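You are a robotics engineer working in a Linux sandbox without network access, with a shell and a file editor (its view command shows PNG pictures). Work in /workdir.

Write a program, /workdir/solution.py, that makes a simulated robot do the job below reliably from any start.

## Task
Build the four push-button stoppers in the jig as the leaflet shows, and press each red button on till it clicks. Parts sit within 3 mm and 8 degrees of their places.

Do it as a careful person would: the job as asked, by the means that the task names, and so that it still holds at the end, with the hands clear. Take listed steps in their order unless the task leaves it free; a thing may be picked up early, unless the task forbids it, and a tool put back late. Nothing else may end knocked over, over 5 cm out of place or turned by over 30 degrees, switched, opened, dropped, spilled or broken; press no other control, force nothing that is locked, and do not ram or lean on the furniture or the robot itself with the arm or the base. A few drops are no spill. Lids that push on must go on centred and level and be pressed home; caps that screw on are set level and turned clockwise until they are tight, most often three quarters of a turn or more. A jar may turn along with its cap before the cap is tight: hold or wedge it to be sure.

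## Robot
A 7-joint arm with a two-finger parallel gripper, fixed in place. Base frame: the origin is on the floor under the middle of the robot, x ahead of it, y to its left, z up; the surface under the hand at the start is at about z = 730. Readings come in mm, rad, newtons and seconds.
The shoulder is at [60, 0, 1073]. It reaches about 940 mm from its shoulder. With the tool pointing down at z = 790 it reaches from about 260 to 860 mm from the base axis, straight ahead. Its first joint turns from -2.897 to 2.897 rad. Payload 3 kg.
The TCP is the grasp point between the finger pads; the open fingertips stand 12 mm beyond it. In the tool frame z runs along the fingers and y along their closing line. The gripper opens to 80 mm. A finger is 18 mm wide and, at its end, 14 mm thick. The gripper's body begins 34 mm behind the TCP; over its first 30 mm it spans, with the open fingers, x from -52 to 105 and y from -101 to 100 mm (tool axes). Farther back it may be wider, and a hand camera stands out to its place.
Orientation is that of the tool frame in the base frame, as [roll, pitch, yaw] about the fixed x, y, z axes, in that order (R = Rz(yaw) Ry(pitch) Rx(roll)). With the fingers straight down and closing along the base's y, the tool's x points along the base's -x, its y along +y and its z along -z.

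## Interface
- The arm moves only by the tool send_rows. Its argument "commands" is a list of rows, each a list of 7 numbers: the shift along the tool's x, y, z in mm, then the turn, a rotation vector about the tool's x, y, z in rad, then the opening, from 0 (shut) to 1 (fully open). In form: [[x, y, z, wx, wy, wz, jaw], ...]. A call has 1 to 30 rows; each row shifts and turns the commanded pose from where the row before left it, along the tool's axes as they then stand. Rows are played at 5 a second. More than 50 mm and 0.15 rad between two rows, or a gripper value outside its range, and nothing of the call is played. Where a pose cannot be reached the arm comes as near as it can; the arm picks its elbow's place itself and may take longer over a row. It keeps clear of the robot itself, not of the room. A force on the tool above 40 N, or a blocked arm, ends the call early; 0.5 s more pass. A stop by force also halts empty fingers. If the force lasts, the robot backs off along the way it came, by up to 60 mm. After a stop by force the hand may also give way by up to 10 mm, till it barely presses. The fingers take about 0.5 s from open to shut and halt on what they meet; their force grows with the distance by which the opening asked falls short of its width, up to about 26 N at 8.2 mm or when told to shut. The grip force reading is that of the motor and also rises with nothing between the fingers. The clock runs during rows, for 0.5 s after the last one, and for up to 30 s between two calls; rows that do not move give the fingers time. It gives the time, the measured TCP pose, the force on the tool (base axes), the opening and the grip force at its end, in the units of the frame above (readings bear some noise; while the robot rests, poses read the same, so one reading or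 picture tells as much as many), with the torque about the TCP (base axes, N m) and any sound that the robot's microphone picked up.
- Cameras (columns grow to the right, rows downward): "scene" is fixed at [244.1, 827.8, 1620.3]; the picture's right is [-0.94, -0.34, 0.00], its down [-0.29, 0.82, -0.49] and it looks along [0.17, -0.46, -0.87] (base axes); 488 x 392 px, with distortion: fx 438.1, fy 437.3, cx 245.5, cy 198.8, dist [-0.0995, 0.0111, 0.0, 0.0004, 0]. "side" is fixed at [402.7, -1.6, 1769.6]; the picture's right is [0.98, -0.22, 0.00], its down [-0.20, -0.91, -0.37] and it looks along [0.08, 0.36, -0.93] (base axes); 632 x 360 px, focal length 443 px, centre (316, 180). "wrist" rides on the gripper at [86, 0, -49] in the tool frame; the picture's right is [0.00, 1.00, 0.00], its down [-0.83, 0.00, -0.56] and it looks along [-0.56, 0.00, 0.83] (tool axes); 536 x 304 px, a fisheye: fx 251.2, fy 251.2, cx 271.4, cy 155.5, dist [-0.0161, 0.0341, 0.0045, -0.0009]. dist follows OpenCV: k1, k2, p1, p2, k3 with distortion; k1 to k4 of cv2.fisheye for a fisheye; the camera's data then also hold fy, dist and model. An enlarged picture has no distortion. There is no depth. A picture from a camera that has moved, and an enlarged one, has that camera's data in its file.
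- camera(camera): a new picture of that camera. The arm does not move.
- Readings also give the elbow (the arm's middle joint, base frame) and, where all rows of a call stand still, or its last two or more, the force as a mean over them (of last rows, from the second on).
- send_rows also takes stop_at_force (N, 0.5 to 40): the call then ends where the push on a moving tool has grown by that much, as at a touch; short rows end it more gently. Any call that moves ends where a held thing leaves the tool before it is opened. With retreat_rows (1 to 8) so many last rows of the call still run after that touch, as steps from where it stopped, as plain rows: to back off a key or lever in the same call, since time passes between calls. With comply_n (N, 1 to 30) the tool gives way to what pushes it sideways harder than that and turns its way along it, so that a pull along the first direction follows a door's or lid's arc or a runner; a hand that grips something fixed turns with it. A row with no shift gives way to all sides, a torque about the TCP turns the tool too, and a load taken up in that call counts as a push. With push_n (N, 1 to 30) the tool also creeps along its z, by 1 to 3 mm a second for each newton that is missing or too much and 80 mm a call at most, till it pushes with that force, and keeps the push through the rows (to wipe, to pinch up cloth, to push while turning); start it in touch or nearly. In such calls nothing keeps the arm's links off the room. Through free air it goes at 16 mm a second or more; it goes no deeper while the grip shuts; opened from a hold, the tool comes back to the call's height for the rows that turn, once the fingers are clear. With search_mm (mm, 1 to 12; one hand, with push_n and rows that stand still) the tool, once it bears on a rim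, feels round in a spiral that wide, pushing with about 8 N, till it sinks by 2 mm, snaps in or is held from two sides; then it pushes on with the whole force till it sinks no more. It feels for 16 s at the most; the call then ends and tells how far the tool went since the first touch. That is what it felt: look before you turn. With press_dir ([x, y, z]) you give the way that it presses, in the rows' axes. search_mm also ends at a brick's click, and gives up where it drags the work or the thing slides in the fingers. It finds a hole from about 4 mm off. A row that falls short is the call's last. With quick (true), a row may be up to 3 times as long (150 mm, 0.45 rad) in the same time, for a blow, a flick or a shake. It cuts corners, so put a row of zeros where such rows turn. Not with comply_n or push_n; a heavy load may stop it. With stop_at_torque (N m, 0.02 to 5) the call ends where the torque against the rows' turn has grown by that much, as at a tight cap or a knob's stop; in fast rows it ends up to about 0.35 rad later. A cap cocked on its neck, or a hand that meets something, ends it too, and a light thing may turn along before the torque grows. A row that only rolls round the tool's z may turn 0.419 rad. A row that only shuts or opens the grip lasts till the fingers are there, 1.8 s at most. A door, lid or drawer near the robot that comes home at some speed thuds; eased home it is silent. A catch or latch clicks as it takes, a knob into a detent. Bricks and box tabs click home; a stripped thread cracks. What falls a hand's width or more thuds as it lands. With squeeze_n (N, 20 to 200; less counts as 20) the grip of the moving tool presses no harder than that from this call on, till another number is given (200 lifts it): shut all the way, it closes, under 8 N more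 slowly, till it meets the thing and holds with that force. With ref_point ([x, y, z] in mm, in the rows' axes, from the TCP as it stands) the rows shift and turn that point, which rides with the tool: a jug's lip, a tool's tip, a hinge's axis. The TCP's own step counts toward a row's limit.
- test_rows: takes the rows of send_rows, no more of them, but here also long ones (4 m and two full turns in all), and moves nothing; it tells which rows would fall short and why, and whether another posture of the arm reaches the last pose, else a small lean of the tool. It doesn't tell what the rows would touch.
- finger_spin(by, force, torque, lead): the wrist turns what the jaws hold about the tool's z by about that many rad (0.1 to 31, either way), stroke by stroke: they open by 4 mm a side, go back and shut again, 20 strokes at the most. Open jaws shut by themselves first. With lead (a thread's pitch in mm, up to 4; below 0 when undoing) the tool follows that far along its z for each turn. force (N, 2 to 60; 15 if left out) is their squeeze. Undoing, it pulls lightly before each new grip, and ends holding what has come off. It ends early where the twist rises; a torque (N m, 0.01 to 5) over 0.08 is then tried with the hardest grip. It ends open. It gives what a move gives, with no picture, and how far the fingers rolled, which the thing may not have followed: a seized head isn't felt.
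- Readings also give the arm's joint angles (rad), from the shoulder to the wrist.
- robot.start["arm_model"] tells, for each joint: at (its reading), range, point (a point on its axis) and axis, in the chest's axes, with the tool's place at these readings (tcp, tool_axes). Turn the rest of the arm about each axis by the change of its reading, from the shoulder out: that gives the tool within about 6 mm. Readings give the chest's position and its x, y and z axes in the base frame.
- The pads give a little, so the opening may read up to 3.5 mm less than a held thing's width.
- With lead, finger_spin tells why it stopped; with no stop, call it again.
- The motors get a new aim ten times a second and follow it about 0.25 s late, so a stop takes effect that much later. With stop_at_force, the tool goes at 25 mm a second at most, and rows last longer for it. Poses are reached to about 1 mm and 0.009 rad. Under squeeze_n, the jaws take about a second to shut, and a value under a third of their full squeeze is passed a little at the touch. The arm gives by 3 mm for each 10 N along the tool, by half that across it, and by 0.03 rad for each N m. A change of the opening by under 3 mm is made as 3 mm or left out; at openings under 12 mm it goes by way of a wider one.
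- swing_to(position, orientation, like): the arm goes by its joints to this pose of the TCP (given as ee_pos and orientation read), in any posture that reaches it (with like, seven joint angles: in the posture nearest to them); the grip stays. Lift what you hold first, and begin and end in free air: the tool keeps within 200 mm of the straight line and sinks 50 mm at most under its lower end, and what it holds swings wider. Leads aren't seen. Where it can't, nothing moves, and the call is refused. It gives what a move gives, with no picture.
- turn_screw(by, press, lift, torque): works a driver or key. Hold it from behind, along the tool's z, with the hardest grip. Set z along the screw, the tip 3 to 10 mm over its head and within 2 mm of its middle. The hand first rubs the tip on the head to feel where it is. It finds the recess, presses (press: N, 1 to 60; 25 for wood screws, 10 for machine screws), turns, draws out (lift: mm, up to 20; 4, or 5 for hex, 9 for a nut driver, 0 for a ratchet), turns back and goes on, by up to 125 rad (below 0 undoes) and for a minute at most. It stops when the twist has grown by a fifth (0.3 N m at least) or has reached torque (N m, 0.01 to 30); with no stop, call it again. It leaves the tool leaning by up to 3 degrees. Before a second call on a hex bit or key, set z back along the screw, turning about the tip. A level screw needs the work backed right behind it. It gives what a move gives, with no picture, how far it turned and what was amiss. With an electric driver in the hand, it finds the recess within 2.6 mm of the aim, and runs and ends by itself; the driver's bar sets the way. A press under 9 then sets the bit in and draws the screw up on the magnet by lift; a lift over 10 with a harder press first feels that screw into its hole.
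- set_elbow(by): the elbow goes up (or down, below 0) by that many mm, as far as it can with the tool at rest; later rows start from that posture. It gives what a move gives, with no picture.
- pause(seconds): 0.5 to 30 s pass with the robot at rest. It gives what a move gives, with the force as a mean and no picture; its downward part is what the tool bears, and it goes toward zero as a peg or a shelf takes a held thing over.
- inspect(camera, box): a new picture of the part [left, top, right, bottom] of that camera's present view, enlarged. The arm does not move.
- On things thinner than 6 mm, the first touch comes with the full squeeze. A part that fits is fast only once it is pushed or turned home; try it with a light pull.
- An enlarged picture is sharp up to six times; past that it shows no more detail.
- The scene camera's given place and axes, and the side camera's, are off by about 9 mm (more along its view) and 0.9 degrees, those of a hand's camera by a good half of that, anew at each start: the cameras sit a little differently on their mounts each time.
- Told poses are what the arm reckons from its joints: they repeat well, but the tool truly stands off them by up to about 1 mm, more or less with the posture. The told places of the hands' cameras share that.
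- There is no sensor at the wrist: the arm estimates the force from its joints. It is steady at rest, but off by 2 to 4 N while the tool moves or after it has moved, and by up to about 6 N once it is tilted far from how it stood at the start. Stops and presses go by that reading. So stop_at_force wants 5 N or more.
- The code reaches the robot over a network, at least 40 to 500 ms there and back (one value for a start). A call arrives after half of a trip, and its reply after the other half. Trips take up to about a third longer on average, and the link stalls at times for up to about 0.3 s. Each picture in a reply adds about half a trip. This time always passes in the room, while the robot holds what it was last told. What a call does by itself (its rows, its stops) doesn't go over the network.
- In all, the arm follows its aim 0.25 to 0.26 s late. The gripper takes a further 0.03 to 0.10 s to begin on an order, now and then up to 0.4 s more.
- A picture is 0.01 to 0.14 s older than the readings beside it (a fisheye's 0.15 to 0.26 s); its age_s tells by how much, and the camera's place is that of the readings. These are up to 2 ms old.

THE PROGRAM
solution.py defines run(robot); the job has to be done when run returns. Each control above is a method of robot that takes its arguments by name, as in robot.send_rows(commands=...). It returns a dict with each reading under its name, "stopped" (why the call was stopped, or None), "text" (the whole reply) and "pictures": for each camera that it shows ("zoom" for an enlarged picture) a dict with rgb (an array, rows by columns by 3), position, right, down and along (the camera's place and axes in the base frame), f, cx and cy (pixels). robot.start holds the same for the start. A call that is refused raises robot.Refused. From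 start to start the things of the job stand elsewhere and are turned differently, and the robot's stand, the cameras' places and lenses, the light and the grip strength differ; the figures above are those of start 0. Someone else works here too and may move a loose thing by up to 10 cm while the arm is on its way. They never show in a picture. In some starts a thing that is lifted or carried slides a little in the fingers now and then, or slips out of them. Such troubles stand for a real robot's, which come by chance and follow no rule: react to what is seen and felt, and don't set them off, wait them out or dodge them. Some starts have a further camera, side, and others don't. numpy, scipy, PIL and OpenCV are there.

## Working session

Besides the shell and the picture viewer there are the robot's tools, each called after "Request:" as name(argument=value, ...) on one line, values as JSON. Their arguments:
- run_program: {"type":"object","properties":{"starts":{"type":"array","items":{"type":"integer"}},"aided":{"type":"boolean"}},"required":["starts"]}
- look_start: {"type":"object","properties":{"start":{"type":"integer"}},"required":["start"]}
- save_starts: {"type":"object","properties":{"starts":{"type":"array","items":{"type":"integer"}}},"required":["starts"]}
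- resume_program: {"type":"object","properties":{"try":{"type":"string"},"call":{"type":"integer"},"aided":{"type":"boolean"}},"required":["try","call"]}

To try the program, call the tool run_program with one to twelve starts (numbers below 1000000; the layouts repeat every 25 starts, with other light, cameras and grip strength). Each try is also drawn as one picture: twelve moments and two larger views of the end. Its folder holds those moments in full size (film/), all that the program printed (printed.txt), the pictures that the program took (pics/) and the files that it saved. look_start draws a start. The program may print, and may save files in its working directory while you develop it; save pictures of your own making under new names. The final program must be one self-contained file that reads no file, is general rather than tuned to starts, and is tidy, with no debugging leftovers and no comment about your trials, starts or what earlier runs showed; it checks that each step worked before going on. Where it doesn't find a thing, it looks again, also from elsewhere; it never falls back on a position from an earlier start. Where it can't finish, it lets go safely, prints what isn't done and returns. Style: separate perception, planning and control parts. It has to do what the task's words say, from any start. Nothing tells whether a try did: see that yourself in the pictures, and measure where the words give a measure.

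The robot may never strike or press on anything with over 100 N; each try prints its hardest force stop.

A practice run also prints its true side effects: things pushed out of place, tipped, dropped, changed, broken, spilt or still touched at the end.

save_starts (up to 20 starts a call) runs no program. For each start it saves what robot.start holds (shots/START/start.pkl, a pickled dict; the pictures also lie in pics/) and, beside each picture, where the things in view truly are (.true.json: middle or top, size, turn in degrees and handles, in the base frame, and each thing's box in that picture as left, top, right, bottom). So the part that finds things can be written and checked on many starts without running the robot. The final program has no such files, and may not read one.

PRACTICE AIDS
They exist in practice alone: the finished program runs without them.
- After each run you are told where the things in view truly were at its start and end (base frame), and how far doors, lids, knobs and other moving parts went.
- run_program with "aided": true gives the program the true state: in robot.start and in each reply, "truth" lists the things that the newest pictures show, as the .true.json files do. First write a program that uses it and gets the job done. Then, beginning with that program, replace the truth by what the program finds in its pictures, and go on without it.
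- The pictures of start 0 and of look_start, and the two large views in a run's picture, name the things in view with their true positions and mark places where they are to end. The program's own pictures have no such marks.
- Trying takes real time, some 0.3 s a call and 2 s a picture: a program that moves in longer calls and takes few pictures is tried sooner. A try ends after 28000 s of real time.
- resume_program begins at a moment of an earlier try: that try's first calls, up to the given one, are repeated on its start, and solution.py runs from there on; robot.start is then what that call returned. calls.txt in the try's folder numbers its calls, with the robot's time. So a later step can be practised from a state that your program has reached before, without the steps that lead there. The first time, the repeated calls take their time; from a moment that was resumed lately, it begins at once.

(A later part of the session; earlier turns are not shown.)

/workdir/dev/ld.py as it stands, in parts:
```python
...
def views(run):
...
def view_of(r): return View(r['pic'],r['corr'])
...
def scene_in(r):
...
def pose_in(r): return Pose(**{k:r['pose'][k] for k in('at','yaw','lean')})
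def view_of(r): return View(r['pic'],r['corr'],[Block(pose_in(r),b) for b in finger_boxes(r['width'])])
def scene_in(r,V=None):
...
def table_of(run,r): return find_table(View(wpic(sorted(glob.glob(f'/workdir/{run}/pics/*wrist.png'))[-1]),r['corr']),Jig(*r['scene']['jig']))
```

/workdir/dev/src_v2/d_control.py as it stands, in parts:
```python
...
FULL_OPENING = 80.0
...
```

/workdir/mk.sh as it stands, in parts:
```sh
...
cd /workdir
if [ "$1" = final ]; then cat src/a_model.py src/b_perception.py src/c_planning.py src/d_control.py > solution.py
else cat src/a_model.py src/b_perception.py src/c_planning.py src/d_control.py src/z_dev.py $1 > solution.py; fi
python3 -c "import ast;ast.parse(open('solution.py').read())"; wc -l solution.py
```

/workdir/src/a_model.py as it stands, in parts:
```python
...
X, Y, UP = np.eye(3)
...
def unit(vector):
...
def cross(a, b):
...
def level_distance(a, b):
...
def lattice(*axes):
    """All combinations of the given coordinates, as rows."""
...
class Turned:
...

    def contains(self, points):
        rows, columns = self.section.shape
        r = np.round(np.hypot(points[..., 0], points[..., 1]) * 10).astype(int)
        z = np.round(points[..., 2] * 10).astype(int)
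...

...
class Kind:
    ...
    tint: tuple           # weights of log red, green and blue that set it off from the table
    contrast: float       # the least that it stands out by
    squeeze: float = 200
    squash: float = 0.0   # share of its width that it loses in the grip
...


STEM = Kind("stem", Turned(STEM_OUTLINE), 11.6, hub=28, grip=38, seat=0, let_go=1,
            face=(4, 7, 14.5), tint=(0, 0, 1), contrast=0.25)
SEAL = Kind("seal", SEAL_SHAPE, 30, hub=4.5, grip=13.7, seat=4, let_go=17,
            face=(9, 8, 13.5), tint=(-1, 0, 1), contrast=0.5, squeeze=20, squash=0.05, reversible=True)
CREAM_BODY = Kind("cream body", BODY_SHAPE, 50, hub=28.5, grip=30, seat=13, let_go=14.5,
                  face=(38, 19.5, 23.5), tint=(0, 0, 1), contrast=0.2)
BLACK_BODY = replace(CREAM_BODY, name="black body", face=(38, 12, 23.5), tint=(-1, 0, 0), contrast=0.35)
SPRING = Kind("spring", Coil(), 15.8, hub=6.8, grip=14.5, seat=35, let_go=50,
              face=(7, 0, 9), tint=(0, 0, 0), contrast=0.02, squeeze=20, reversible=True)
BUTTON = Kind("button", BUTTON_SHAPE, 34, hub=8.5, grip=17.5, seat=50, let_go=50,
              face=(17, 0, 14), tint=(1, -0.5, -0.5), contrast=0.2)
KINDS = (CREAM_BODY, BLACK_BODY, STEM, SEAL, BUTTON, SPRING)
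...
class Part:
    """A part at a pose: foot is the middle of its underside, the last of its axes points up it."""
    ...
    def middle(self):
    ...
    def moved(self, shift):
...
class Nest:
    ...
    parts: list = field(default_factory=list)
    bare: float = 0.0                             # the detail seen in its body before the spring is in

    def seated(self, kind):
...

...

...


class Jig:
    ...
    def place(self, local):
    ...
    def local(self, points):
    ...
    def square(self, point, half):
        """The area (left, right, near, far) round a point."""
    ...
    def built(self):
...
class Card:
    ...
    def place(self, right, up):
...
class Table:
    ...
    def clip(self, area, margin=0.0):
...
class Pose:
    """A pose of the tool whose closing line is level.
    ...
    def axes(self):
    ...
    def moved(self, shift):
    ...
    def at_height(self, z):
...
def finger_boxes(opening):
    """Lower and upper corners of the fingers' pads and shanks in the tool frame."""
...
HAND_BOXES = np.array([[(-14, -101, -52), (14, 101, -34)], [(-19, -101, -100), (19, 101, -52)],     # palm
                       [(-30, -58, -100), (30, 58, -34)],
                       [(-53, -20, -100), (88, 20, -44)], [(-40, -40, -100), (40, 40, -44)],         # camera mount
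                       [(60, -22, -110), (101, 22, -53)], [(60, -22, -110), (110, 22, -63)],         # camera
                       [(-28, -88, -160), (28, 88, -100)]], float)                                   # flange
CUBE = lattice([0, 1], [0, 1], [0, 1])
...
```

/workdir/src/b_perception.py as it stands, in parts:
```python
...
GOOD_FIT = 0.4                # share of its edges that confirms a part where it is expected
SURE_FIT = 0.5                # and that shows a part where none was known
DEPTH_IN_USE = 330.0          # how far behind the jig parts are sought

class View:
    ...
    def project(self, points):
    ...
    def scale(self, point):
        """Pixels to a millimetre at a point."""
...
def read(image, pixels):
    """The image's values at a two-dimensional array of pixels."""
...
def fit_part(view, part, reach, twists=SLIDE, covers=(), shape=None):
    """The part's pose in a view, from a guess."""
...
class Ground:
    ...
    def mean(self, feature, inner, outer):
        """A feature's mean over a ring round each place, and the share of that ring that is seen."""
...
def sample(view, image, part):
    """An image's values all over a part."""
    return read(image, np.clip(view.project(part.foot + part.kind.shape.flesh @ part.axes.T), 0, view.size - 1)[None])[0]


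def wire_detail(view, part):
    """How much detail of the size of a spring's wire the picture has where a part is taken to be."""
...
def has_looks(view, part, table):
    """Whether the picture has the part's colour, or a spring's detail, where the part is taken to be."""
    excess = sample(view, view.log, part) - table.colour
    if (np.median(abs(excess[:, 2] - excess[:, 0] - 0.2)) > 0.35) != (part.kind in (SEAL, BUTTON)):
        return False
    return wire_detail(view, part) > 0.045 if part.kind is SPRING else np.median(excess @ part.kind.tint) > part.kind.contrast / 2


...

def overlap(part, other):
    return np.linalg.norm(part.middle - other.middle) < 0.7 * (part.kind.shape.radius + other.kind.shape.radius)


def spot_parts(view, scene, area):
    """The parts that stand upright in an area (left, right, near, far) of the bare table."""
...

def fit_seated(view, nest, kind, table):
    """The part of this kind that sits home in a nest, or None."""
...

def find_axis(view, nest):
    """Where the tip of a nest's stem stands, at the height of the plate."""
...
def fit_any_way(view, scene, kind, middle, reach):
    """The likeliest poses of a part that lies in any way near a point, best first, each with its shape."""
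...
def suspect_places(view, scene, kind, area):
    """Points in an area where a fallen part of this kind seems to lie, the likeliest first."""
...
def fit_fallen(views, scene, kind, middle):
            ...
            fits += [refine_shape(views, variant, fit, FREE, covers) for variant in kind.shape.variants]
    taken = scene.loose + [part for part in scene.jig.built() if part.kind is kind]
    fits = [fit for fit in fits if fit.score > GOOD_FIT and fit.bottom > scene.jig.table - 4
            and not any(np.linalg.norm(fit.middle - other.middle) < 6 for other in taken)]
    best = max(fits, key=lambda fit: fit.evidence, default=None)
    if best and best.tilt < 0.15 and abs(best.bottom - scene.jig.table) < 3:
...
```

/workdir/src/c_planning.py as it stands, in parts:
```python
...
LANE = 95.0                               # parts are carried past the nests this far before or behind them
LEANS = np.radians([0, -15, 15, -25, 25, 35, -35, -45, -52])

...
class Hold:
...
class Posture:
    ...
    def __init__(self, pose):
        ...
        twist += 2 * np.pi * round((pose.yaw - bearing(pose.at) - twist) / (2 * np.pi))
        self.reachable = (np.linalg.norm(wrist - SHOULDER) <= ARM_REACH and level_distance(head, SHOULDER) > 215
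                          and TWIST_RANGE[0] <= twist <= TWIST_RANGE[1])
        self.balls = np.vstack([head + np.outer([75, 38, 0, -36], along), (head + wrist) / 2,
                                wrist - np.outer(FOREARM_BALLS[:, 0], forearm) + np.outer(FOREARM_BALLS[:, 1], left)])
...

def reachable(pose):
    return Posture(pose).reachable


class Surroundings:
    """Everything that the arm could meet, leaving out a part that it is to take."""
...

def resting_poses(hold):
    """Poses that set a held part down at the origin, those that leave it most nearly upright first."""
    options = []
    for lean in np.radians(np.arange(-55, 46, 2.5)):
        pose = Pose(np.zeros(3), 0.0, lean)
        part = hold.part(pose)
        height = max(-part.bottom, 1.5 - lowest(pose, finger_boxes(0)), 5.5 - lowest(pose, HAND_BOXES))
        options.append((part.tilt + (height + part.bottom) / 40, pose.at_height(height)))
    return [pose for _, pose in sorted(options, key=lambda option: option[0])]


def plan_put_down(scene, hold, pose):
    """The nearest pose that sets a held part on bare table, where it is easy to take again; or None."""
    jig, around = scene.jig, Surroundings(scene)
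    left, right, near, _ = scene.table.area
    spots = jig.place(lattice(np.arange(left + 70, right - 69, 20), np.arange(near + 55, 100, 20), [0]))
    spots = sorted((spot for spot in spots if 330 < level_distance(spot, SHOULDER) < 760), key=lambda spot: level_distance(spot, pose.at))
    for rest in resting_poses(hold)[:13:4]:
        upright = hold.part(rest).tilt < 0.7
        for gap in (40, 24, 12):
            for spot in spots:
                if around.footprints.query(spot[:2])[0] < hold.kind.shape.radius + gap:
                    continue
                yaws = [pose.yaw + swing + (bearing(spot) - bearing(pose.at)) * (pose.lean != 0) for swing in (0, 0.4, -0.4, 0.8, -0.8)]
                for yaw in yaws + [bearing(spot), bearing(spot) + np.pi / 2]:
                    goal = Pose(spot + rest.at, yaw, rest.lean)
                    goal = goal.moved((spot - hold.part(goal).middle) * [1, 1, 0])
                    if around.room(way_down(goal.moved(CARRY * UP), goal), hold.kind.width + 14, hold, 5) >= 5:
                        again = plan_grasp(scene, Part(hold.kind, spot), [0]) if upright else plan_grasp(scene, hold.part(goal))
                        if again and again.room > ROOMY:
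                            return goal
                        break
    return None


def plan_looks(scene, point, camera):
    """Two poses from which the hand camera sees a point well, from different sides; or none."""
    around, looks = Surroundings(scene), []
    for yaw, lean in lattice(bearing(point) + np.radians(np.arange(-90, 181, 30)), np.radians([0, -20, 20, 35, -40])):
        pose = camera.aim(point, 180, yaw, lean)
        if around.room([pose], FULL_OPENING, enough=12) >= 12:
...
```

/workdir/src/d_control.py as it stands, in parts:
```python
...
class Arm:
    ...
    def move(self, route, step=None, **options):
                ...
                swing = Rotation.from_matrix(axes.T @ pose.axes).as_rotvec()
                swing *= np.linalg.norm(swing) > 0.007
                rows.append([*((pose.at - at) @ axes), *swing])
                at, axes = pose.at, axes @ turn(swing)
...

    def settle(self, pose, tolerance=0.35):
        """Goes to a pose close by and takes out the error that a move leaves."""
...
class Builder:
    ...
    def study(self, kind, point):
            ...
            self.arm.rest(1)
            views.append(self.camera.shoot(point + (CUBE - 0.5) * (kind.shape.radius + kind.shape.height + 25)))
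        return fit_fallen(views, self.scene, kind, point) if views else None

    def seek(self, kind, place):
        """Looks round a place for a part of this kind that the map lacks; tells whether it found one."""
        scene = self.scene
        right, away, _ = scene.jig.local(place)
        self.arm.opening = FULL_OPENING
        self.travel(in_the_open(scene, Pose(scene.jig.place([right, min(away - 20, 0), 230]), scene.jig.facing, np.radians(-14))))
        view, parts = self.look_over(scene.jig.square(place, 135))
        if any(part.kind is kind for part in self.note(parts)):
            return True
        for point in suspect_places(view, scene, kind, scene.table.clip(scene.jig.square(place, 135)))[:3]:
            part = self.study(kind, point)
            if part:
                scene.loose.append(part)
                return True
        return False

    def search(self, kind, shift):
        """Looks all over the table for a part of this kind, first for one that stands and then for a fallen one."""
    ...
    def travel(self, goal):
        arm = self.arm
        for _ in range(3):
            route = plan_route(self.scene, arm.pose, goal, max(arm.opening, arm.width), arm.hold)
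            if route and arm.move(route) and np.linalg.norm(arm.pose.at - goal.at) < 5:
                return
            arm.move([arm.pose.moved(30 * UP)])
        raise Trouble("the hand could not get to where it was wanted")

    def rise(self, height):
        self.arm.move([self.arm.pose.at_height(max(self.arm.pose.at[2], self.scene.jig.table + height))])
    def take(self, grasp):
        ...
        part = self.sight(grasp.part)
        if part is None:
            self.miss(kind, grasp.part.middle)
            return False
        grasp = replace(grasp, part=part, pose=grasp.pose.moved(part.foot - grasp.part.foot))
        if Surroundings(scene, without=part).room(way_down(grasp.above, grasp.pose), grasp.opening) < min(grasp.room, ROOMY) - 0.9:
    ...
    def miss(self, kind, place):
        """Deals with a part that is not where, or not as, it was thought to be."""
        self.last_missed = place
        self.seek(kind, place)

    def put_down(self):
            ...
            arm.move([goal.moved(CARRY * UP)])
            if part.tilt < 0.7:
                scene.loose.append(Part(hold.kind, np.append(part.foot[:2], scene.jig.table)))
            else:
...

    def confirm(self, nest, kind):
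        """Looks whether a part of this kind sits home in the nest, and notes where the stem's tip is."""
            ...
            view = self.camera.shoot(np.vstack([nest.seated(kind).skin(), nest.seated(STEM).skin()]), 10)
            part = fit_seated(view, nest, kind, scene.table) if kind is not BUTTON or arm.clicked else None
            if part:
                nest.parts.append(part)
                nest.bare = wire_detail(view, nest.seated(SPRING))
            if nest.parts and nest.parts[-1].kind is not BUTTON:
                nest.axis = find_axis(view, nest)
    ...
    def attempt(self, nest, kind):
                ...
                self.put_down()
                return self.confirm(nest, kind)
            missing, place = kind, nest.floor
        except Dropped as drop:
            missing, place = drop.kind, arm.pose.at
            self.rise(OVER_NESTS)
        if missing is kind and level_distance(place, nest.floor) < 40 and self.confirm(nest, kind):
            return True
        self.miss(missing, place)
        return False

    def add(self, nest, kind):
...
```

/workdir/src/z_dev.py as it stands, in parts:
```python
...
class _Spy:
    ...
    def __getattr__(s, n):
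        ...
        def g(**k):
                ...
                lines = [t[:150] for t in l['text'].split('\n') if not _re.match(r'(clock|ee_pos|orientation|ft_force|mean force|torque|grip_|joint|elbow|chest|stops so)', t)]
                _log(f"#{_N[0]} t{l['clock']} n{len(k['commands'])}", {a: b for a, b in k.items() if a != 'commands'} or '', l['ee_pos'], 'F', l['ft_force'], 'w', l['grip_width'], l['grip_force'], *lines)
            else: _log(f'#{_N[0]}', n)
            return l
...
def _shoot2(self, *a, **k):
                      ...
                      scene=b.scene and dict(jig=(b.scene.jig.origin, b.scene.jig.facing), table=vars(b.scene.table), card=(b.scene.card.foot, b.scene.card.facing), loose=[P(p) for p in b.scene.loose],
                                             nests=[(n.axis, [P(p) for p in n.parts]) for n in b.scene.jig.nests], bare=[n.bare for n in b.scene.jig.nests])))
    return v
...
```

```bash
cd /workdir; . dev/show.sh; sed -n '/^ *#25[5-9] /,/^ *#262 /p' runs/016_start3/log.txt | sed 's/^ *//' | cut -c1-170 | grep -v travel; ls runs/016_start3/v | sed -n 17,75p | tr '\n' ' '; python3 - <<'EOF'
exec(open('dev/ld.py').read())
V=views('016_start3')
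for n in V:
    r=V[n]
    if r['why']=='confirm' and 220<n<300:
        sc=scene_in(r); v=view_of(r); print(n,r['scene']['bare'][0],wire_detail(v,sc.jig.nests[0].seated(SPRING)),v.scale(sc.jig.nests[0].floor),v.size)
prev=[]
for n in V:
    L=[p for p in V[n]['scene']['loose'] if p[0]=='spring'] if V[n]['scene'] else []
    if len(L)!=len(prev) and n<235: print(n,V[n]['why'],[(p[1][:2].round().tolist(),round(p[3],2)) for p in L])
    prev=L
EOF
```

```text
#255 t491.2 n3  [597.3, -120.6, 805.2] F [0.6, 1.8, 0.8] w 27.8 0.3
#256 t492.3 n2  [597.3, -120.6, 832.1] F [0.0, -0.2, 1.9] w 27.8 0.1
< insert True
> confirm [A, spring]
#257 t493.8 n3  [597.3, -120.7, 832.2] F [-0.2, -0.4, 1.7] w 70.2 0.1
#258 t494.9 n2  [597.0, -120.7, 833.3] F [-0.6, -0.7, 1.2] w 70.2 0.1
#259 inspect
fit <spring [598.4, -121.2, 775.7] ax s0.66> moved [1.02, -0.62, 0.0]  TRUE[-0.4, 1.2, -0.5] [16.0, 16.0, 14.0]
fit <stem [598.4, -121.4, 740.7] ax s0.68> moved [0.98, -0.86, 0.0] tip TRUE[-1.4, 0.4, -0.7] [32.0, 32.0, 56.0]
#260 t497.3 n6  [598.8, -120.9, 832.6] F [-0.7, 0.3, -0.1] w 70.2 0.0
#261 inspect
fit <spring [597.3, -120.3, 775.7] ax s0.76> moved [-1.01, 1.1, 0.0]  TRUE[0.7, 0.3, -0.5] [16.0, 16.0, 14.0]
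fit <stem [597.5, -120.4, 740.7] ax s0.72> moved [-0.84, 0.96, 0.0] tip TRUE[-0.5, -0.6, -0.7] [32.0, 32.0, 56.0]
< confirm False
> miss [spring, [597.97, -120.64, 740.73]]
> seek [spring, [597.97, -120.64, 740.73]]
#262 t499.7 n6  [578.5, -120.6, 961.1] F [-0.3, -0.9, 1.4] w 80.0 0.2
044_look_over.png 051_look_over.png 057_look_over.png 060_study.png 063_study.png 065_look_over.png 075_look_over.png 081_look_over.png 089_check_hold.png 097_confirm.png 099_look_over.png 107_look_over.png 113_look_over.png 116_study.png 119_study.png 121_look_over.png 130_look_over.png 136_look_over.png 147_check_hold.png 157_confirm.png 159_look_over.png 169_look_over.png 175_look_over.png 177_look_over.png 179_look_over.png 181_look_over.png 183_look_over.png 185_look_over.png 187_look_over.png 190_study.png 193_study.png 195_look_over.png 202_look_over.png 208_look_over.png 219_check_hold.png 229_confirm.png 231_look_over.png 233_look_over.png 236_study.png 239_study.png 241_look_over.png 249_check_hold.png 259_confirm.png 261_confirm.png 263_look_over.png 266_study.png 269_study.png 271_look_over.png 280_check_hold.png 290_confirm.png 292_confirm.png 294_look_over.png 297_study.png 300_study.png 302_look_over.png 312_check_hold.png 319_check_hold.png 326_check_hold.png 334_look_over.png 229 0.07330720871686935 0.06993629038333893 6.134424677362018 [536 536]
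259 0.06993629038333893 0.09752238541841507 7.342957644676934 [536 536]
261 0.06993629038333893 0.08442527800798416 7.38561580274514 [536 536]
290 0.06993629038333893 0.08998017758131027 7.323424706890641 [536 536]
292 0.06993629038333893 0.11448653787374496 7.389844168184939 [536 536]
44 look_over [([489.0, -402.0], np.float64(0.95)), ([501.0, -350.0], np.float64(0.99)), ([712.0, -304.0], np.float64(0.84)), ([524.0, 44.0], np.float64(0.88))]
60 study [([489.0, -402.0], np.float64(0.95)), ([501.0, -350.0], np.float64(0.99)), ([712.0, -304.0], np.float64(0.84)), ([524.0, 44.0], np.float64(0.88)), ([427.0, -149.0], np.float64(0.63))]
233 look_over [([489.0, -402.0], np.float64(0.95)), ([501.0, -350.0], np.float64(0.99)), ([710.0, -304.0], np.float64(0.85)), ([527.0, 44.0], np.float64(0.56))]
```

```bash
cd /workdir; R=runs/016_start3/v; python3 dev/mont.py /tmp/a.png 4 0.6 $R/229_confirm.png $R/259_confirm.png $R/057_look_over.png $R/175_look_over.png $R/383_look_over.png $R/386_study.png $R/389_study.png $R/361_study.png
```

```text
(no output)
```

View /tmp/a.png

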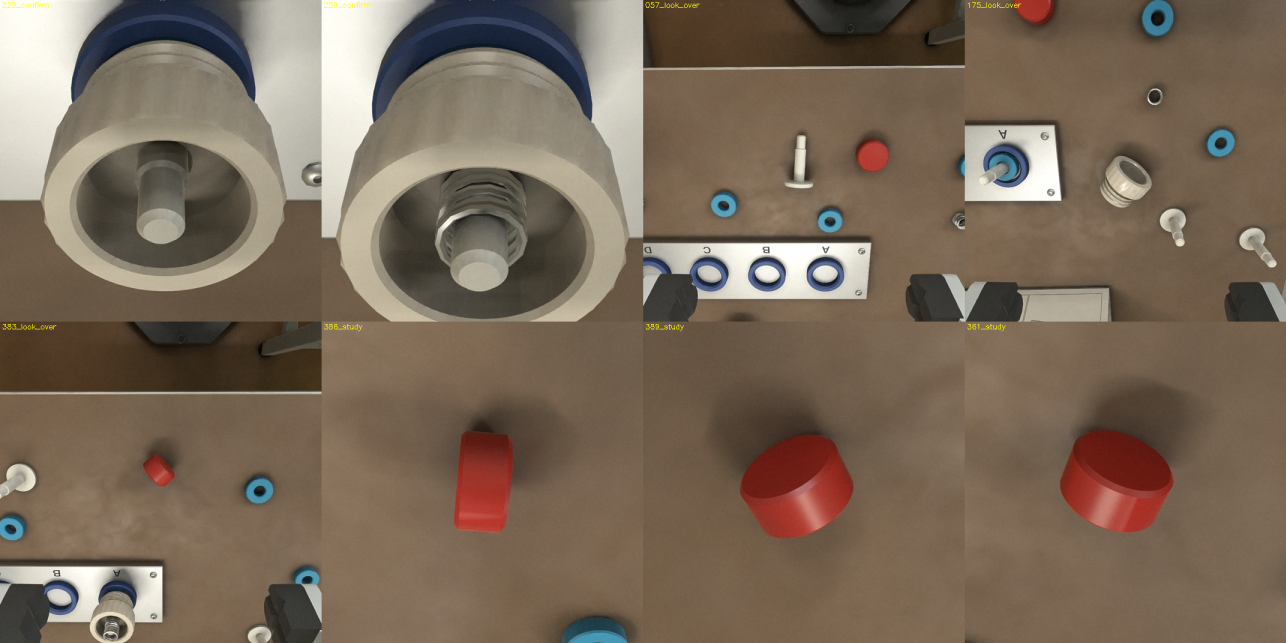

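```bash
cd /workdir; R=runs/016_start2/v; ls $R | sed -n '36,70p' | tr '\n' ' '; python3 dev/mont.py /tmp/a.png 4 0.6 $R/152_look_over.png $R/252_look_over.png $R/258_look_over.png $R/260_look_over.png; grep -A3 "#152 \|#156 " runs/016_start2/log.txt | grep "fit\|<" | cut -c1-200; cat >> dev/ld.py <<'EOF'
def truth_of(r): return [(t['name'],t['centre']) for t in r['truth']]
EOF
python3 - <<'EOF'
exec(open('dev/ld.py').read())
V=views('016_start2'); r=V[152]; sc=scene_in(r); v=view_of(r)
p=[p for p in sc.loose if p.kind is CREAM_BODY and p.foot[0]>670][0]; q=fit_part(v,p,6); ex=sample(v,v.log,q)-sc.table.colour
print(q.score,np.median(ex,0),np.median(abs(ex[:,2]-ex[:,0]-.2)),[(x.kind.name,x.foot.round(),round(x.score,2)) for x in spot_parts(v,sc,sc.jig.square(p.middle,62))])
V=views('016_start3'); sc=scene_in(V[386]); vs=[view_of(V[386]),view_of(V[389])]; m=np.array([425.96, -66.11, 747.34])
print([(p.kind.name,p.middle.round()) for p in sc.loose if level_distance(p.middle,m)<60])
for v in vs: print([(f.middle.round().tolist(),f.axes[:,2].round(2).tolist(),round(f.score,2),round(f.evidence)) for f,_ in fit_any_way(v,sc,BUTTON,m,23)[:3]])
EOF
```

```text
150_confirm.png 152_look_over.png 154_look_over.png 156_look_over.png 158_look_over.png 161_study.png 164_study.png 168_study.png 172_study.png 175_study.png 178_study.png 180_look_over.png 191_check_hold.png 198_confirm.png 200_look_over.png 202_look_over.png 205_study.png 208_study.png 211_study.png 214_study.png 217_study.png 220_study.png 222_look_over.png 233_check_hold.png 243_confirm.png 245_look_over.png 252_look_over.png 258_look_over.png 260_look_over.png 262_look_over.png 270_check_hold.png 278_confirm.png    < look_over [View, [<button [713.0, 216.9, 730.1] ax s0.94>]]
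   fit <cream body [678.9, 275.3, 730.1] ax s0.75> moved [0.27, -0.0, 0.0]  TRUE[0.1, -0.3, -0.1] [50.0, 50.0, 38.0]
   < look_over [View, [<button [713.4, 217.7, 730.1] ax s0.95>, <spring [678.2, 279.6, 730.1] ax s0.63>]]
   fit <cream body [679.2, 276.3, 730.1] ax s0.76> moved [0.46, 0.84, 0.0]  TRUE[-0.2, -1.3, -0.1] [50.0, 50.0, 38.0]
0.7463465553235908 [-0.21545911 -0.12742615 -0.09480357] 0.07051273 [('button', array([713., 217., 730.]), np.float64(0.94))]
[]
[([428.0, -69.0, 747.0], [0.59, -0.79, 0.19], np.float64(0.4), -1), ([428.0, -68.0, 747.0], [-0.61, 0.78, -0.15], np.float64(0.38), -6), ([425.0, -66.0, 747.0], [0.77, -0.61, -0.17], np.float64(0.36), -11)]
[([427.0, -68.0, 748.0], [-0.48, 0.13, -0.87], np.float64(0.49), 25), ([427.0, -68.0, 748.0], [0.43, -0.2, 0.88], np.float64(0.44), 11), ([426.0, -67.0, 747.0], [0.63, -0.76, -0.15], np.float64(0.41), 3)]
```

View /tmp/a.png

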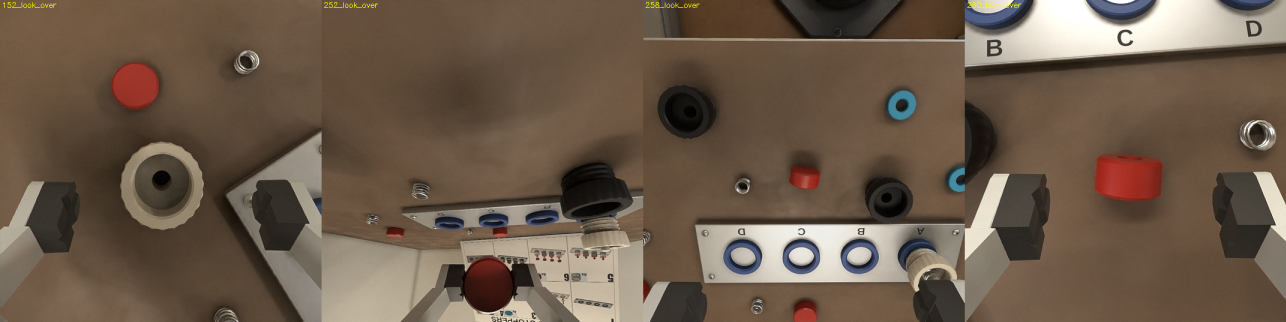

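```bash
cd /workdir; python3 - <<'EOF'
p='src/a_model.py'; s=open(p).read()
s=s.replace("    bare: float = 0.0                             # the detail seen in its body before the spring is in\n","")
s=s.replace('''    def contains(self, points):
        return self.kind.shape.contains((points - self.foot) @ self.axes)
''','''    def flesh(self):
        return self.foot + self.kind.shape.flesh @ self.axes.T

    def contains(self, points):
        return self.kind.shape.contains((points - self.foot) @ self.axes)

    def overlaps(self, other):
        """Whether the two stand in each other's place."""
        spines = [part.foot + np.outer(np.linspace(0.1, 0.9, 5) * part.kind.shape.height, part.axes[:, 2]) for part in (self, other)]
        return np.linalg.norm(spines[0][:, None] - spines[1], axis=-1).min() < 0.7 * (self.kind.shape.radius + other.kind.shape.radius)
''')
open(p,'w').write(s)

import re
p='src/b_perception.py'; s=open(p).read()
a=s.index('def overlap('); b=s.index('def spot_parts'); s=s[:a]+s[b:]
s=re.sub(r'overlap\((\w+), (\w+)\)',r'\1.overlaps(\2)',s)
s=s.replace("view.project(part.foot + part.kind.shape.flesh @ part.axes.T)","view.project(part.flesh())")
s=s.replace("np.median(excess @ part.kind.tint) > part.kind.contrast / 2","np.percentile(excess @ part.kind.tint, 80) > part.kind.least_tint")
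a=s.index('def fit_seated'); b=s.index('def find_axis')
s=s[:a]+'''def fit_seated(view, nest, kind, table, in_doubt):
    """The part of this kind that sits home in a nest, or None; in doubt, the picture must show it more clearly."""
    part = fit_part(view, nest.seated(kind), 3, covers=[nest])
    if in_doubt and not (part.score > 0.57 if kind is SPRING else has_looks(view, part, table)):
        return None
    return part if part.score > GOOD_FIT and level_distance(part.foot, nest.floor) < 2.8 else None


'''+s[b:]
a=s.index('    taken = scene.loose'); b=s.index('    best = max(fits, key')
s=s[:a]+'''    fits = [fit for fit in fits if fit.score > SURE_FIT and fit.bottom > scene.jig.table - 4
            and not any(thing.contains(fit.flesh()).mean() > 0.2 for thing in covers)]
'''+s[b:]
open(p,'w').write(s)

p='src/a_model.py'; s=open(p).read()
s=s.replace('''    contrast: float       # the least that it stands out by
''','''    contrast: float       # the least that this face stands out by in good light
    least_tint: float     # and the part, in the hand's shadow
''')
s=s.replace("contrast=0.25)","contrast=0.25, least_tint=0.0)").replace("contrast=0.5, squeeze","contrast=0.5, least_tint=0.5, squeeze").replace("tint=(0, 0, 1), contrast=0.2)","tint=(0, 0, 1), contrast=0.2, least_tint=0.0)").replace("contrast=0.35)","contrast=0.35, least_tint=0.6)").replace("contrast=0.02,","contrast=0.02, least_tint=0.0,").replace("tint=(1, -0.5, -0.5), contrast=0.2)","tint=(1, -0.5, -0.5), contrast=0.2, least_tint=0.2)")
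open(p,'w').write(s)
EOF
cat > /tmp/t5.py <<'EOF'
exec(open('dev/ld.py').read())
import collections
ST=collections.defaultdict(list)
for run in sorted(glob.glob('runs/015*')+glob.glob('runs/016_start[23]')):
    V=views(run[5:]); N=sorted(V); T=table_of(run,V[N[9]])
    for n in N[16:]:
        r=V[n]; sc=scene_in(r); v=None
        if r['why'] not in('look_over','confirm'): continue
        L=[p for p in sc.loose if level_distance(p.foot,pose_in(r).at)<25]+[x.parts[-1] for x in sc.jig.nests if x.parts and r['why']=='confirm' and 0]
        if r['why']=='confirm' and n!=N[-1]:
            nx=scene_in(V[N[N.index(n)+1]]); L=[b.parts[-1] for a,b in zip(sc.jig.nests,nx.jig.nests) if len(b.parts)>len(a.parts)]
        for p in L:
            v=v or view_of(r); q=fit_part(v,p,6) if r['why']=='look_over' else p
            if q.score<.4: continue
            ex=sample(v,v.log,q)-T.colour
            ST[p.kind.name+' '+r['why']].append((q.score,wire_detail(v,q) if p.kind is SPRING else np.percentile(ex@p.kind.tint,80),np.median(abs(ex[:,2]-ex[:,0]-.2)),np.percentile(ex@(CREAM_BODY if p.kind is BLACK_BODY else BLACK_BODY).tint,80)))
for k in sorted(ST): a=np.array(ST[k]); print(k,len(a),*[np.percentile(a[:,i],[0,10,50,100]).round(2) for i in range(4 if 'body' in k else 3)])
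EOF
python3 /tmp/t5.py
```

```text
black body confirm 12 [0.59 0.69 0.72 0.76] [1.06 1.09 1.14 1.38] [0.04 0.04 0.06 0.08] [-0.58 -0.54 -0.46 -0.38]
black body look_over 16 [0.67 0.73 0.76 0.83] [1.14 1.15 1.25 1.51] [0.03 0.04 0.06 0.09] [-0.82 -0.79 -0.67 -0.28]
button confirm 18 [0.62 0.65 0.8  0.93] [0.59 0.63 0.68 0.75] [0.68 0.68 0.72 0.76]
button look_over 39 [0.43 0.87 0.96 0.99] [0.47 0.49 0.6  0.9 ] [0.39 0.42 0.72 1.07]
cream body confirm 14 [0.49 0.62 0.69 0.74] [0.43 0.46 0.57 0.72] [0.02 0.03 0.04 0.06] [-0.03 -0.02  0.09  0.26]
cream body look_over 17 [0.68 0.74 0.79 0.84] [0.38 0.39 0.6  0.72] [0.02 0.03 0.05 0.07] [-0.09 -0.05  0.01  0.42]
seal confirm 26 [0.77 0.78 0.82 0.86] [0.98 1.   1.02 1.05] [0.74 0.74 0.76 0.79]
seal look_over 32 [0.61 0.72 0.75 0.85] [0.98 1.02 1.05 1.13] [0.73 0.79 0.82 0.92]
spring confirm 29 [0.44 0.62 0.68 0.75] [0.07 0.09 0.12 0.22] [0.02 0.03 0.03 0.15]
spring look_over 36 [0.44 0.67 0.87 0.94] [0.08 0.1  0.13 0.19] [0.03 0.03 0.05 0.16]
stem confirm 26 [0.66 0.68 0.74 0.76] [0.31 0.37 0.58 0.71] [0.02 0.02 0.04 0.05]
stem look_over 28 [0.78 0.79 0.83 0.86] [0.57 0.59 0.72 0.89] [0.02 0.02 0.04 0.06]
```

```bash
cd /workdir; python3 - <<'EOF'
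import re
p='src/b_perception.py'; s=open(p).read()
s=s.replace("excess[:, 0] - 0.2)) > 0.35)","excess[:, 0] - 0.2)) > 0.28)")
open(p,'w').write(s)

p='src/c_planning.py'; s=open(p).read()
s=s.replace('''        self.reachable = (np.linalg.norm(wrist - SHOULDER) <= ARM_REACH and level_distance(head, SHOULDER) > 215
                          and TWIST_RANGE[0] <= twist <= TWIST_RANGE[1])
''','''        self.aside = cross(UP, outward)
        bent_inward = along @ cross(self.aside, forearm) > 0.25 * abs(along @ self.aside) - 0.06      # else the wrist flips
        self.reachable = (np.linalg.norm(wrist - SHOULDER) <= ARM_REACH and level_distance(head, SHOULDER) > 215
                          and TWIST_RANGE[0] <= twist <= TWIST_RANGE[1] and bent_inward)
''')
s=s.replace('''def reachable(pose):
    return Posture(pose).reachable


''','')
s=s.replace('''LEANS = np''','''RIGHTS_ITSELF = 0.6                       # the tilt from which any part falls back on its foot
LEANS = np''')
a=s.index('def resting_poses'); b=s.index('def plan_looks')
s=s[:a]+'''def resting_poses(hold):
    """Poses that set a held part down at the origin, best first: upright if it can be, else on its side."""
    options = []
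    for lean in np.radians(np.arange(-55, 46, 2.5)):
        pose = Pose(np.zeros(3), 0.0, lean)
        part = hold.part(pose)
        height = max(-part.bottom, 1.5 - lowest(pose, finger_boxes(0)), 5.5 - lowest(pose, HAND_BOXES))
        amiss = part.tilt if part.tilt < RIGHTS_ITSELF else 1 + abs(part.tilt - 1.6)
        options.append((amiss + (height + part.bottom) / 40, pose.at_height(height)))
    return [pose for _, pose in sorted(options, key=lambda option: option[0])]


def easy_to_take(scene, part):
    """Whether a part, let go like this, could be put in next, or at least be stood up."""
    if part.tilt < RIGHTS_ITSELF:
        grasp = plan_grasp(scene, Part(part.kind, np.append(part.foot[:2], scene.jig.table)), [0])
        return grasp is not None and grasp.room > ROOMY
    grasp = plan_grasp(scene, part, [lean for lean in LEANS if abs(lean) > 0.5])
    return grasp is not None and grasp.room > ROOMY and left_to_right(Hold.of(part, grasp.pose)) < RIGHTS_ITSELF


def plan_put_down(scene, hold, pose):
    """A pose near by that sets a held part on bare table, where it is easy to take again; or None."""
    jig, around = scene.jig, Surroundings(scene)
    left, right, near, _ = scene.table.area
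    spots = jig.place(lattice(np.arange(left + 70, right - 69, 20), np.arange(near + 55, 100, 20), [0]))
    spots = sorted((spot for spot in spots if 330 < level_distance(spot, SHOULDER) < 760), key=lambda spot: level_distance(spot, pose.at))
    gaps = around.footprints.query(np.array(spots)[:, :2])[0] - hold.kind.shape.radius
    for rest in resting_poses(hold)[:13:4]:
        for least, most in ((40, np.inf), (24, 40), (12, 24)):
            for spot in [spot for spot, gap in zip(spots, gaps) if least <= gap < most][:60]:
                present = pose.yaw + (bearing(spot) - bearing(pose.at)) * (pose.lean != 0)
                yaws = [present, *(bearing(spot) + np.radians(np.arange(-90, 181, 22.5)))]
                for yaw in sorted(yaws, key=lambda yaw: abs(yaw - present)):
                    goal = Pose(spot + rest.at, yaw, rest.lean)
                    goal = goal.moved((spot - hold.part(goal).middle) * [1, 1, 0])
                    if around.room(way_down(goal.moved(CARRY * UP), goal), hold.kind.width + 14, hold, 5) < 5:
                        continue
                    if easy_to_take(scene, hold.part(goal)):
                        return goal
                    if hold.part(goal).tilt < RIGHTS_ITSELF:
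                        break
    return None


'''+s[b:]
open(p,'w').write(s)

p='src/d_control.py'; s=open(p).read()
s=re.sub(r'overlap\((\w+), (\w+)\)',r'\1.overlaps(\2)',s)
s=s.replace("                swing *= np.linalg.norm(swing) > 0.007\n","                swing = unit(swing) * min(np.linalg.norm(swing), 0.145) * (np.linalg.norm(swing) > 0.007)\n")
s=s.replace('''    def settle(self''','''    def raise_elbow(self):
        """Brings an elbow that has drifted aside back to the top, where the plans expect it."""
        if abs((self.reply["elbow"] - SHOULDER) @ Posture(self.pose).aside) > 120:
            with suppress(self.robot.Refused):
                self.reply = self.robot.set_elbow(by=150)

    def settle(self''')
s=s.replace('''        for _ in range(3):
            route = plan_route(self.scene, arm.pose, goal, max(arm.opening, arm.width), arm.hold)
            if route and arm.move(route) and np.linalg.norm(arm.pose.at - goal.at) < 5:
                return
            arm.move([arm.pose.moved(30 * UP)])
''','''        for _ in range(3):
            route = plan_route(self.scene, arm.pose, goal, max(arm.opening, arm.width), arm.hold)
            arrived = route and arm.move(route) and np.linalg.norm(arm.pose.at - goal.at) < 5
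            arm.raise_elbow()
            if arrived:
                return
            self.rise(min(arm.pose.at[2] - self.scene.jig.table + 30, 200))
''')
s=s.replace("point + (CUBE - 0.5) * (kind.shape.radius + kind.shape.height + 25)","point + (CUBE - 0.5) * (80 if kind is SPRING else 125)")
a=s.index('    def seek(self'); b=s.index('    def search(self')
s=s[:a]+'''    def seek(self, kind, place):
        """Looks round a place for a part of this kind that the map lacks; tells whether it found one."""
        scene, area = self.scene, self.scene.jig.square(place, 135)
        right, away, _ = scene.jig.local(place)
        self.arm.opening = FULL_OPENING
        self.travel(in_the_open(scene, Pose(scene.jig.place([right, min(away - 20, 0), 230]), scene.jig.facing, np.radians(-14))))
        view, parts = self.look_over(area)
        if any(part.kind is kind for part in self.note([part for part in parts if part.score > PLAIN_FIT])):
            return True
        for point in suspect_places(view, scene, kind, scene.table.clip(area))[:3]:
            part = self.study(kind, point)
            if part:
                scene.loose.append(part)
                return True
        return False

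'''+s[b:]
s=s.replace('''        if part is None:
            self.miss(kind, grasp.part.middle)
            return False
''','''        if part is None:
            self.miss(kind, grasp.part.middle)
            return False
''')
s=s.replace('''        self.last_missed = place
        self.seek(kind, place)
''','''        known = sum(part.kind is kind for part in self.scene.loose + self.scene.jig.built())
        if known < sum(step.count(kind) for step in self.steps):
            self.last_missed = place
            self.seek(kind, place)
''')
s=s.replace("            if part.tilt < 0.7:\n","            if part.tilt < RIGHTS_ITSELF:\n")
s=s.replace("def confirm(self, nest, kind):","def confirm(self, nest, kind, in_doubt):")
s=s.replace("fit_seated(view, nest, kind, scene.table) if","fit_seated(view, nest, kind, scene.table, in_doubt) if")
s=s.replace("                nest.bare = wire_detail(view, nest.seated(SPRING))\n","")
s=s.replace('''                return self.confirm(nest, kind)
            missing, place = kind, nest.floor
        except Dropped as drop:
            missing, place = drop.kind, arm.pose.at
            self.rise(OVER_NESTS)
        if missing is kind and level_distance(place, nest.floor) < 40 and self.confirm(nest, kind):
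            return True
        self.miss(missing, place)
        return False
''','''                return self.confirm(nest, kind, in_doubt=True)
            if self.confirm(nest, kind, in_doubt=False):
                return True
            self.miss(kind, nest.floor)
        except Dropped as drop:
            place = arm.pose.at
            self.rise(OVER_NESTS)
            if drop.kind is kind and level_distance(place, nest.floor) < 40 and self.confirm(nest, kind, in_doubt=True):
                return True
            self.miss(drop.kind, place)
        return False
''')
open(p,'w').write(s)
p='src/b_perception.py'; s=open(p).read()
s=s.replace('''DEPTH_IN_USE''','''PLAIN_FIT = 0.66              # and that leaves no doubt which way it stands
DEPTH_IN_USE''',1)
open(p,'w').write(s)
p='src/z_dev.py'; s=open(p).read()
s=s.replace(", bare=[n.bare for n in b.scene.jig.nests]","").replace("'w', l['grip_width'], l['grip_force'], *lines)","'w', l['grip_width'], l['grip_force'], *lines, *(['Q', l['joint angles']] if abs(l['joint angles'][4]) > 1.6 else []))")
s=s.replace("            else: _log(f'#{_N[0]}', n)","            elif n == 'set_elbow': _log(f'#{_N[0]}', n, 'stopped', _LAST[0]['elbow'], '->', l['elbow'], l['joint angles'], l['text'][-120:].replace('\\n', ' '))\n            else: _log(f'#{_N[0]}', n)")
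open(p,'w').write(s)
EOF
python3 dev/t_plan.py 3; python3 /tmp/t3.py | tail -8
```

```text
0 stem 102 [ 104. -111.] | y166 l25 z16 o18 room8.9 0.2s put l-55 tilt22 drop-0 route 1 0.1s 
0 spring 90 [314.   0.] | y70 l-35 z19 o18 room7.6 0.1s put l32 tilt23 drop-0 route 1 0.1s 
0 button 90 [ 33. 109.] | y71 l15 z20 o18 room1.7 0.4s put l-53 tilt23 drop1 route 4 0.1s 
0 button 180 [ -59. -191.] | y85 l35 z23 o18 room9.0 0.6s put l-50 tilt95 drop-0 route 1 0.2s | y82 l35 z28 o18 room9.3 0.3s put l-48 tilt8 drop-0 route 1 0.1s 
0 cream body 90 [378. 124.] | None 0.2s 
0 cream body 180 [ -84. -155.] | y100 l35 z23 o18 room7.2 0.9s put l-53 tilt93 drop-0 route 1 0.2s | y99 l25 z25 o18 room10.8 0.1s put l-55 tilt10 drop-0 route 1 0.0s 
0 seal 90 [330. -82.] | y20 l15 z26 o18 room8.2 0.2s put l-48 tilt28 drop0 route 1 0.1s 
3 stem 102 [ 297. -125.] | y97 l15 z22 o18 room9.6 0.1s put l-55 tilt32 drop0 route 1 0.1s 
3 spring 90 [ 218. -121.] | y185 l25 z16 o18 room9.8 0.1s put l-48 tilt18 drop5 route 1 0.1s 
3 button 90 [-335.  -89.] | y39 l-45 z17 o18 room10.6 0.1s put l32 tilt13 drop5 route 1 0.1s 
3 button 180 [-228.  111.] | y35 l25 z16 o18 room9.2 0.8s put l-53 tilt102 drop2 route 1 0.5s | y-66 l25 z28 o18 room9.1 0.2s put l-50 tilt15 drop0 route 1 0.1s 
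3 cream body 90 [-300.    8.] | y146 l15 z32 o18 room8.1 0.2s put l-55 tilt20 drop0 route 1 0.1s 
3 cream body 180 [366. 116.] | None 1.8s 
3 seal 90 [359.  94.] | y-20 l35 z24 o18 room9.0 0.2s put l-48 tilt8 drop9 route 4 0.1s 
1 stem 102 [ -15. -123.] | y59 l0 z17 o18 room8.2 0.1s put l-10 tilt92 drop0 route 1 0.3s | y-91 l-52 z23 o18 room8.3 0.1s put l40 tilt10 drop0 route 4 0.1s 
1 spring 90 [ 322. -112.] | y10 l0 z14 o9 room7.5 0.3s put l0 tilt90 drop0 route 1 3.7s | y41 l0 z14 o18 room25.6 0.1s put l0 tilt90 drop0 route 1 0.1s | y41 l0 z14 o18 room25.6 0.1s put l0 tilt90 drop0 route 1 0.1s 
1 button 90 [-44. 107.] | y-35 l-15 z17 o18 room8.3 0.5s put l-18 tilt92 drop0 route 1 1.0s | y20 l-45 z17 o18 room10.2 0.2s put l32 tilt13 drop5 route 1 0.1s 
1 button 180 [-358.   37.] | y-55 l35 z24 o18 room8.5 0.7s put l-50 tilt95 drop0 route 1 0.1s | y-66 l25 z17 o18 room15.6 0.1s put l-48 tilt18 drop3 route 1 0.1s 
1 cream body 90 [ 326. -178.] | y123 l0 z25 o18 room18.4 0.1s put l2 tilt92 drop0 route 1 1.0s | y-68 l25 z32 o18 room12.2 0.1s put l-55 tilt10 drop0 route 4 0.2s 
1 cream body 180 [  47. -115.] | y55 l-45 z19 o18 room8.6 1.4s put l38 tilt97 drop0 route 1 0.8s | y92 l-45 z25 o18 room8.7 0.2s put l38 tilt8 drop0 route 1 0.1s 
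1 seal 90 [ 295. -125.] | y35 l0 z15 o18 room17.2 0.2s put l0 tilt90 drop0 route 1 1.8s | y94 l25 z23 o9 room9.8 0.3s put l-48 tilt18 drop5 route 1 0.1s 
0 ['seal l-15 r10→-15 t0 d-0']
3 ['button l-15 r21→-15 t0 d0', 'spring l-45 r3→-45 t0 d0']
1 ['spring l-15 r28→-15 t0 d0', 'seal l-45 r5→-45 t0 d0']
10 ['black body l35 r12→35 t0 d1']
2 []
4 ['button l-15 r18→-15 t0 d0', 'black body l-45 r14→-45 t0 d0']
6 ['black body l25 r6→25 t0 d-0', 'button l15 r6→15 t0 d-0', 'black body l-15 r30→-15 t0 d-0']
8 ['spring l-15 r18→-15 t0 d-0', 'spring l-15 r28→-15 t0 d-0', 'button l-15 r24→-15 t0 d-0', 'seal l-15 r21→-15 t0 d-0']
```

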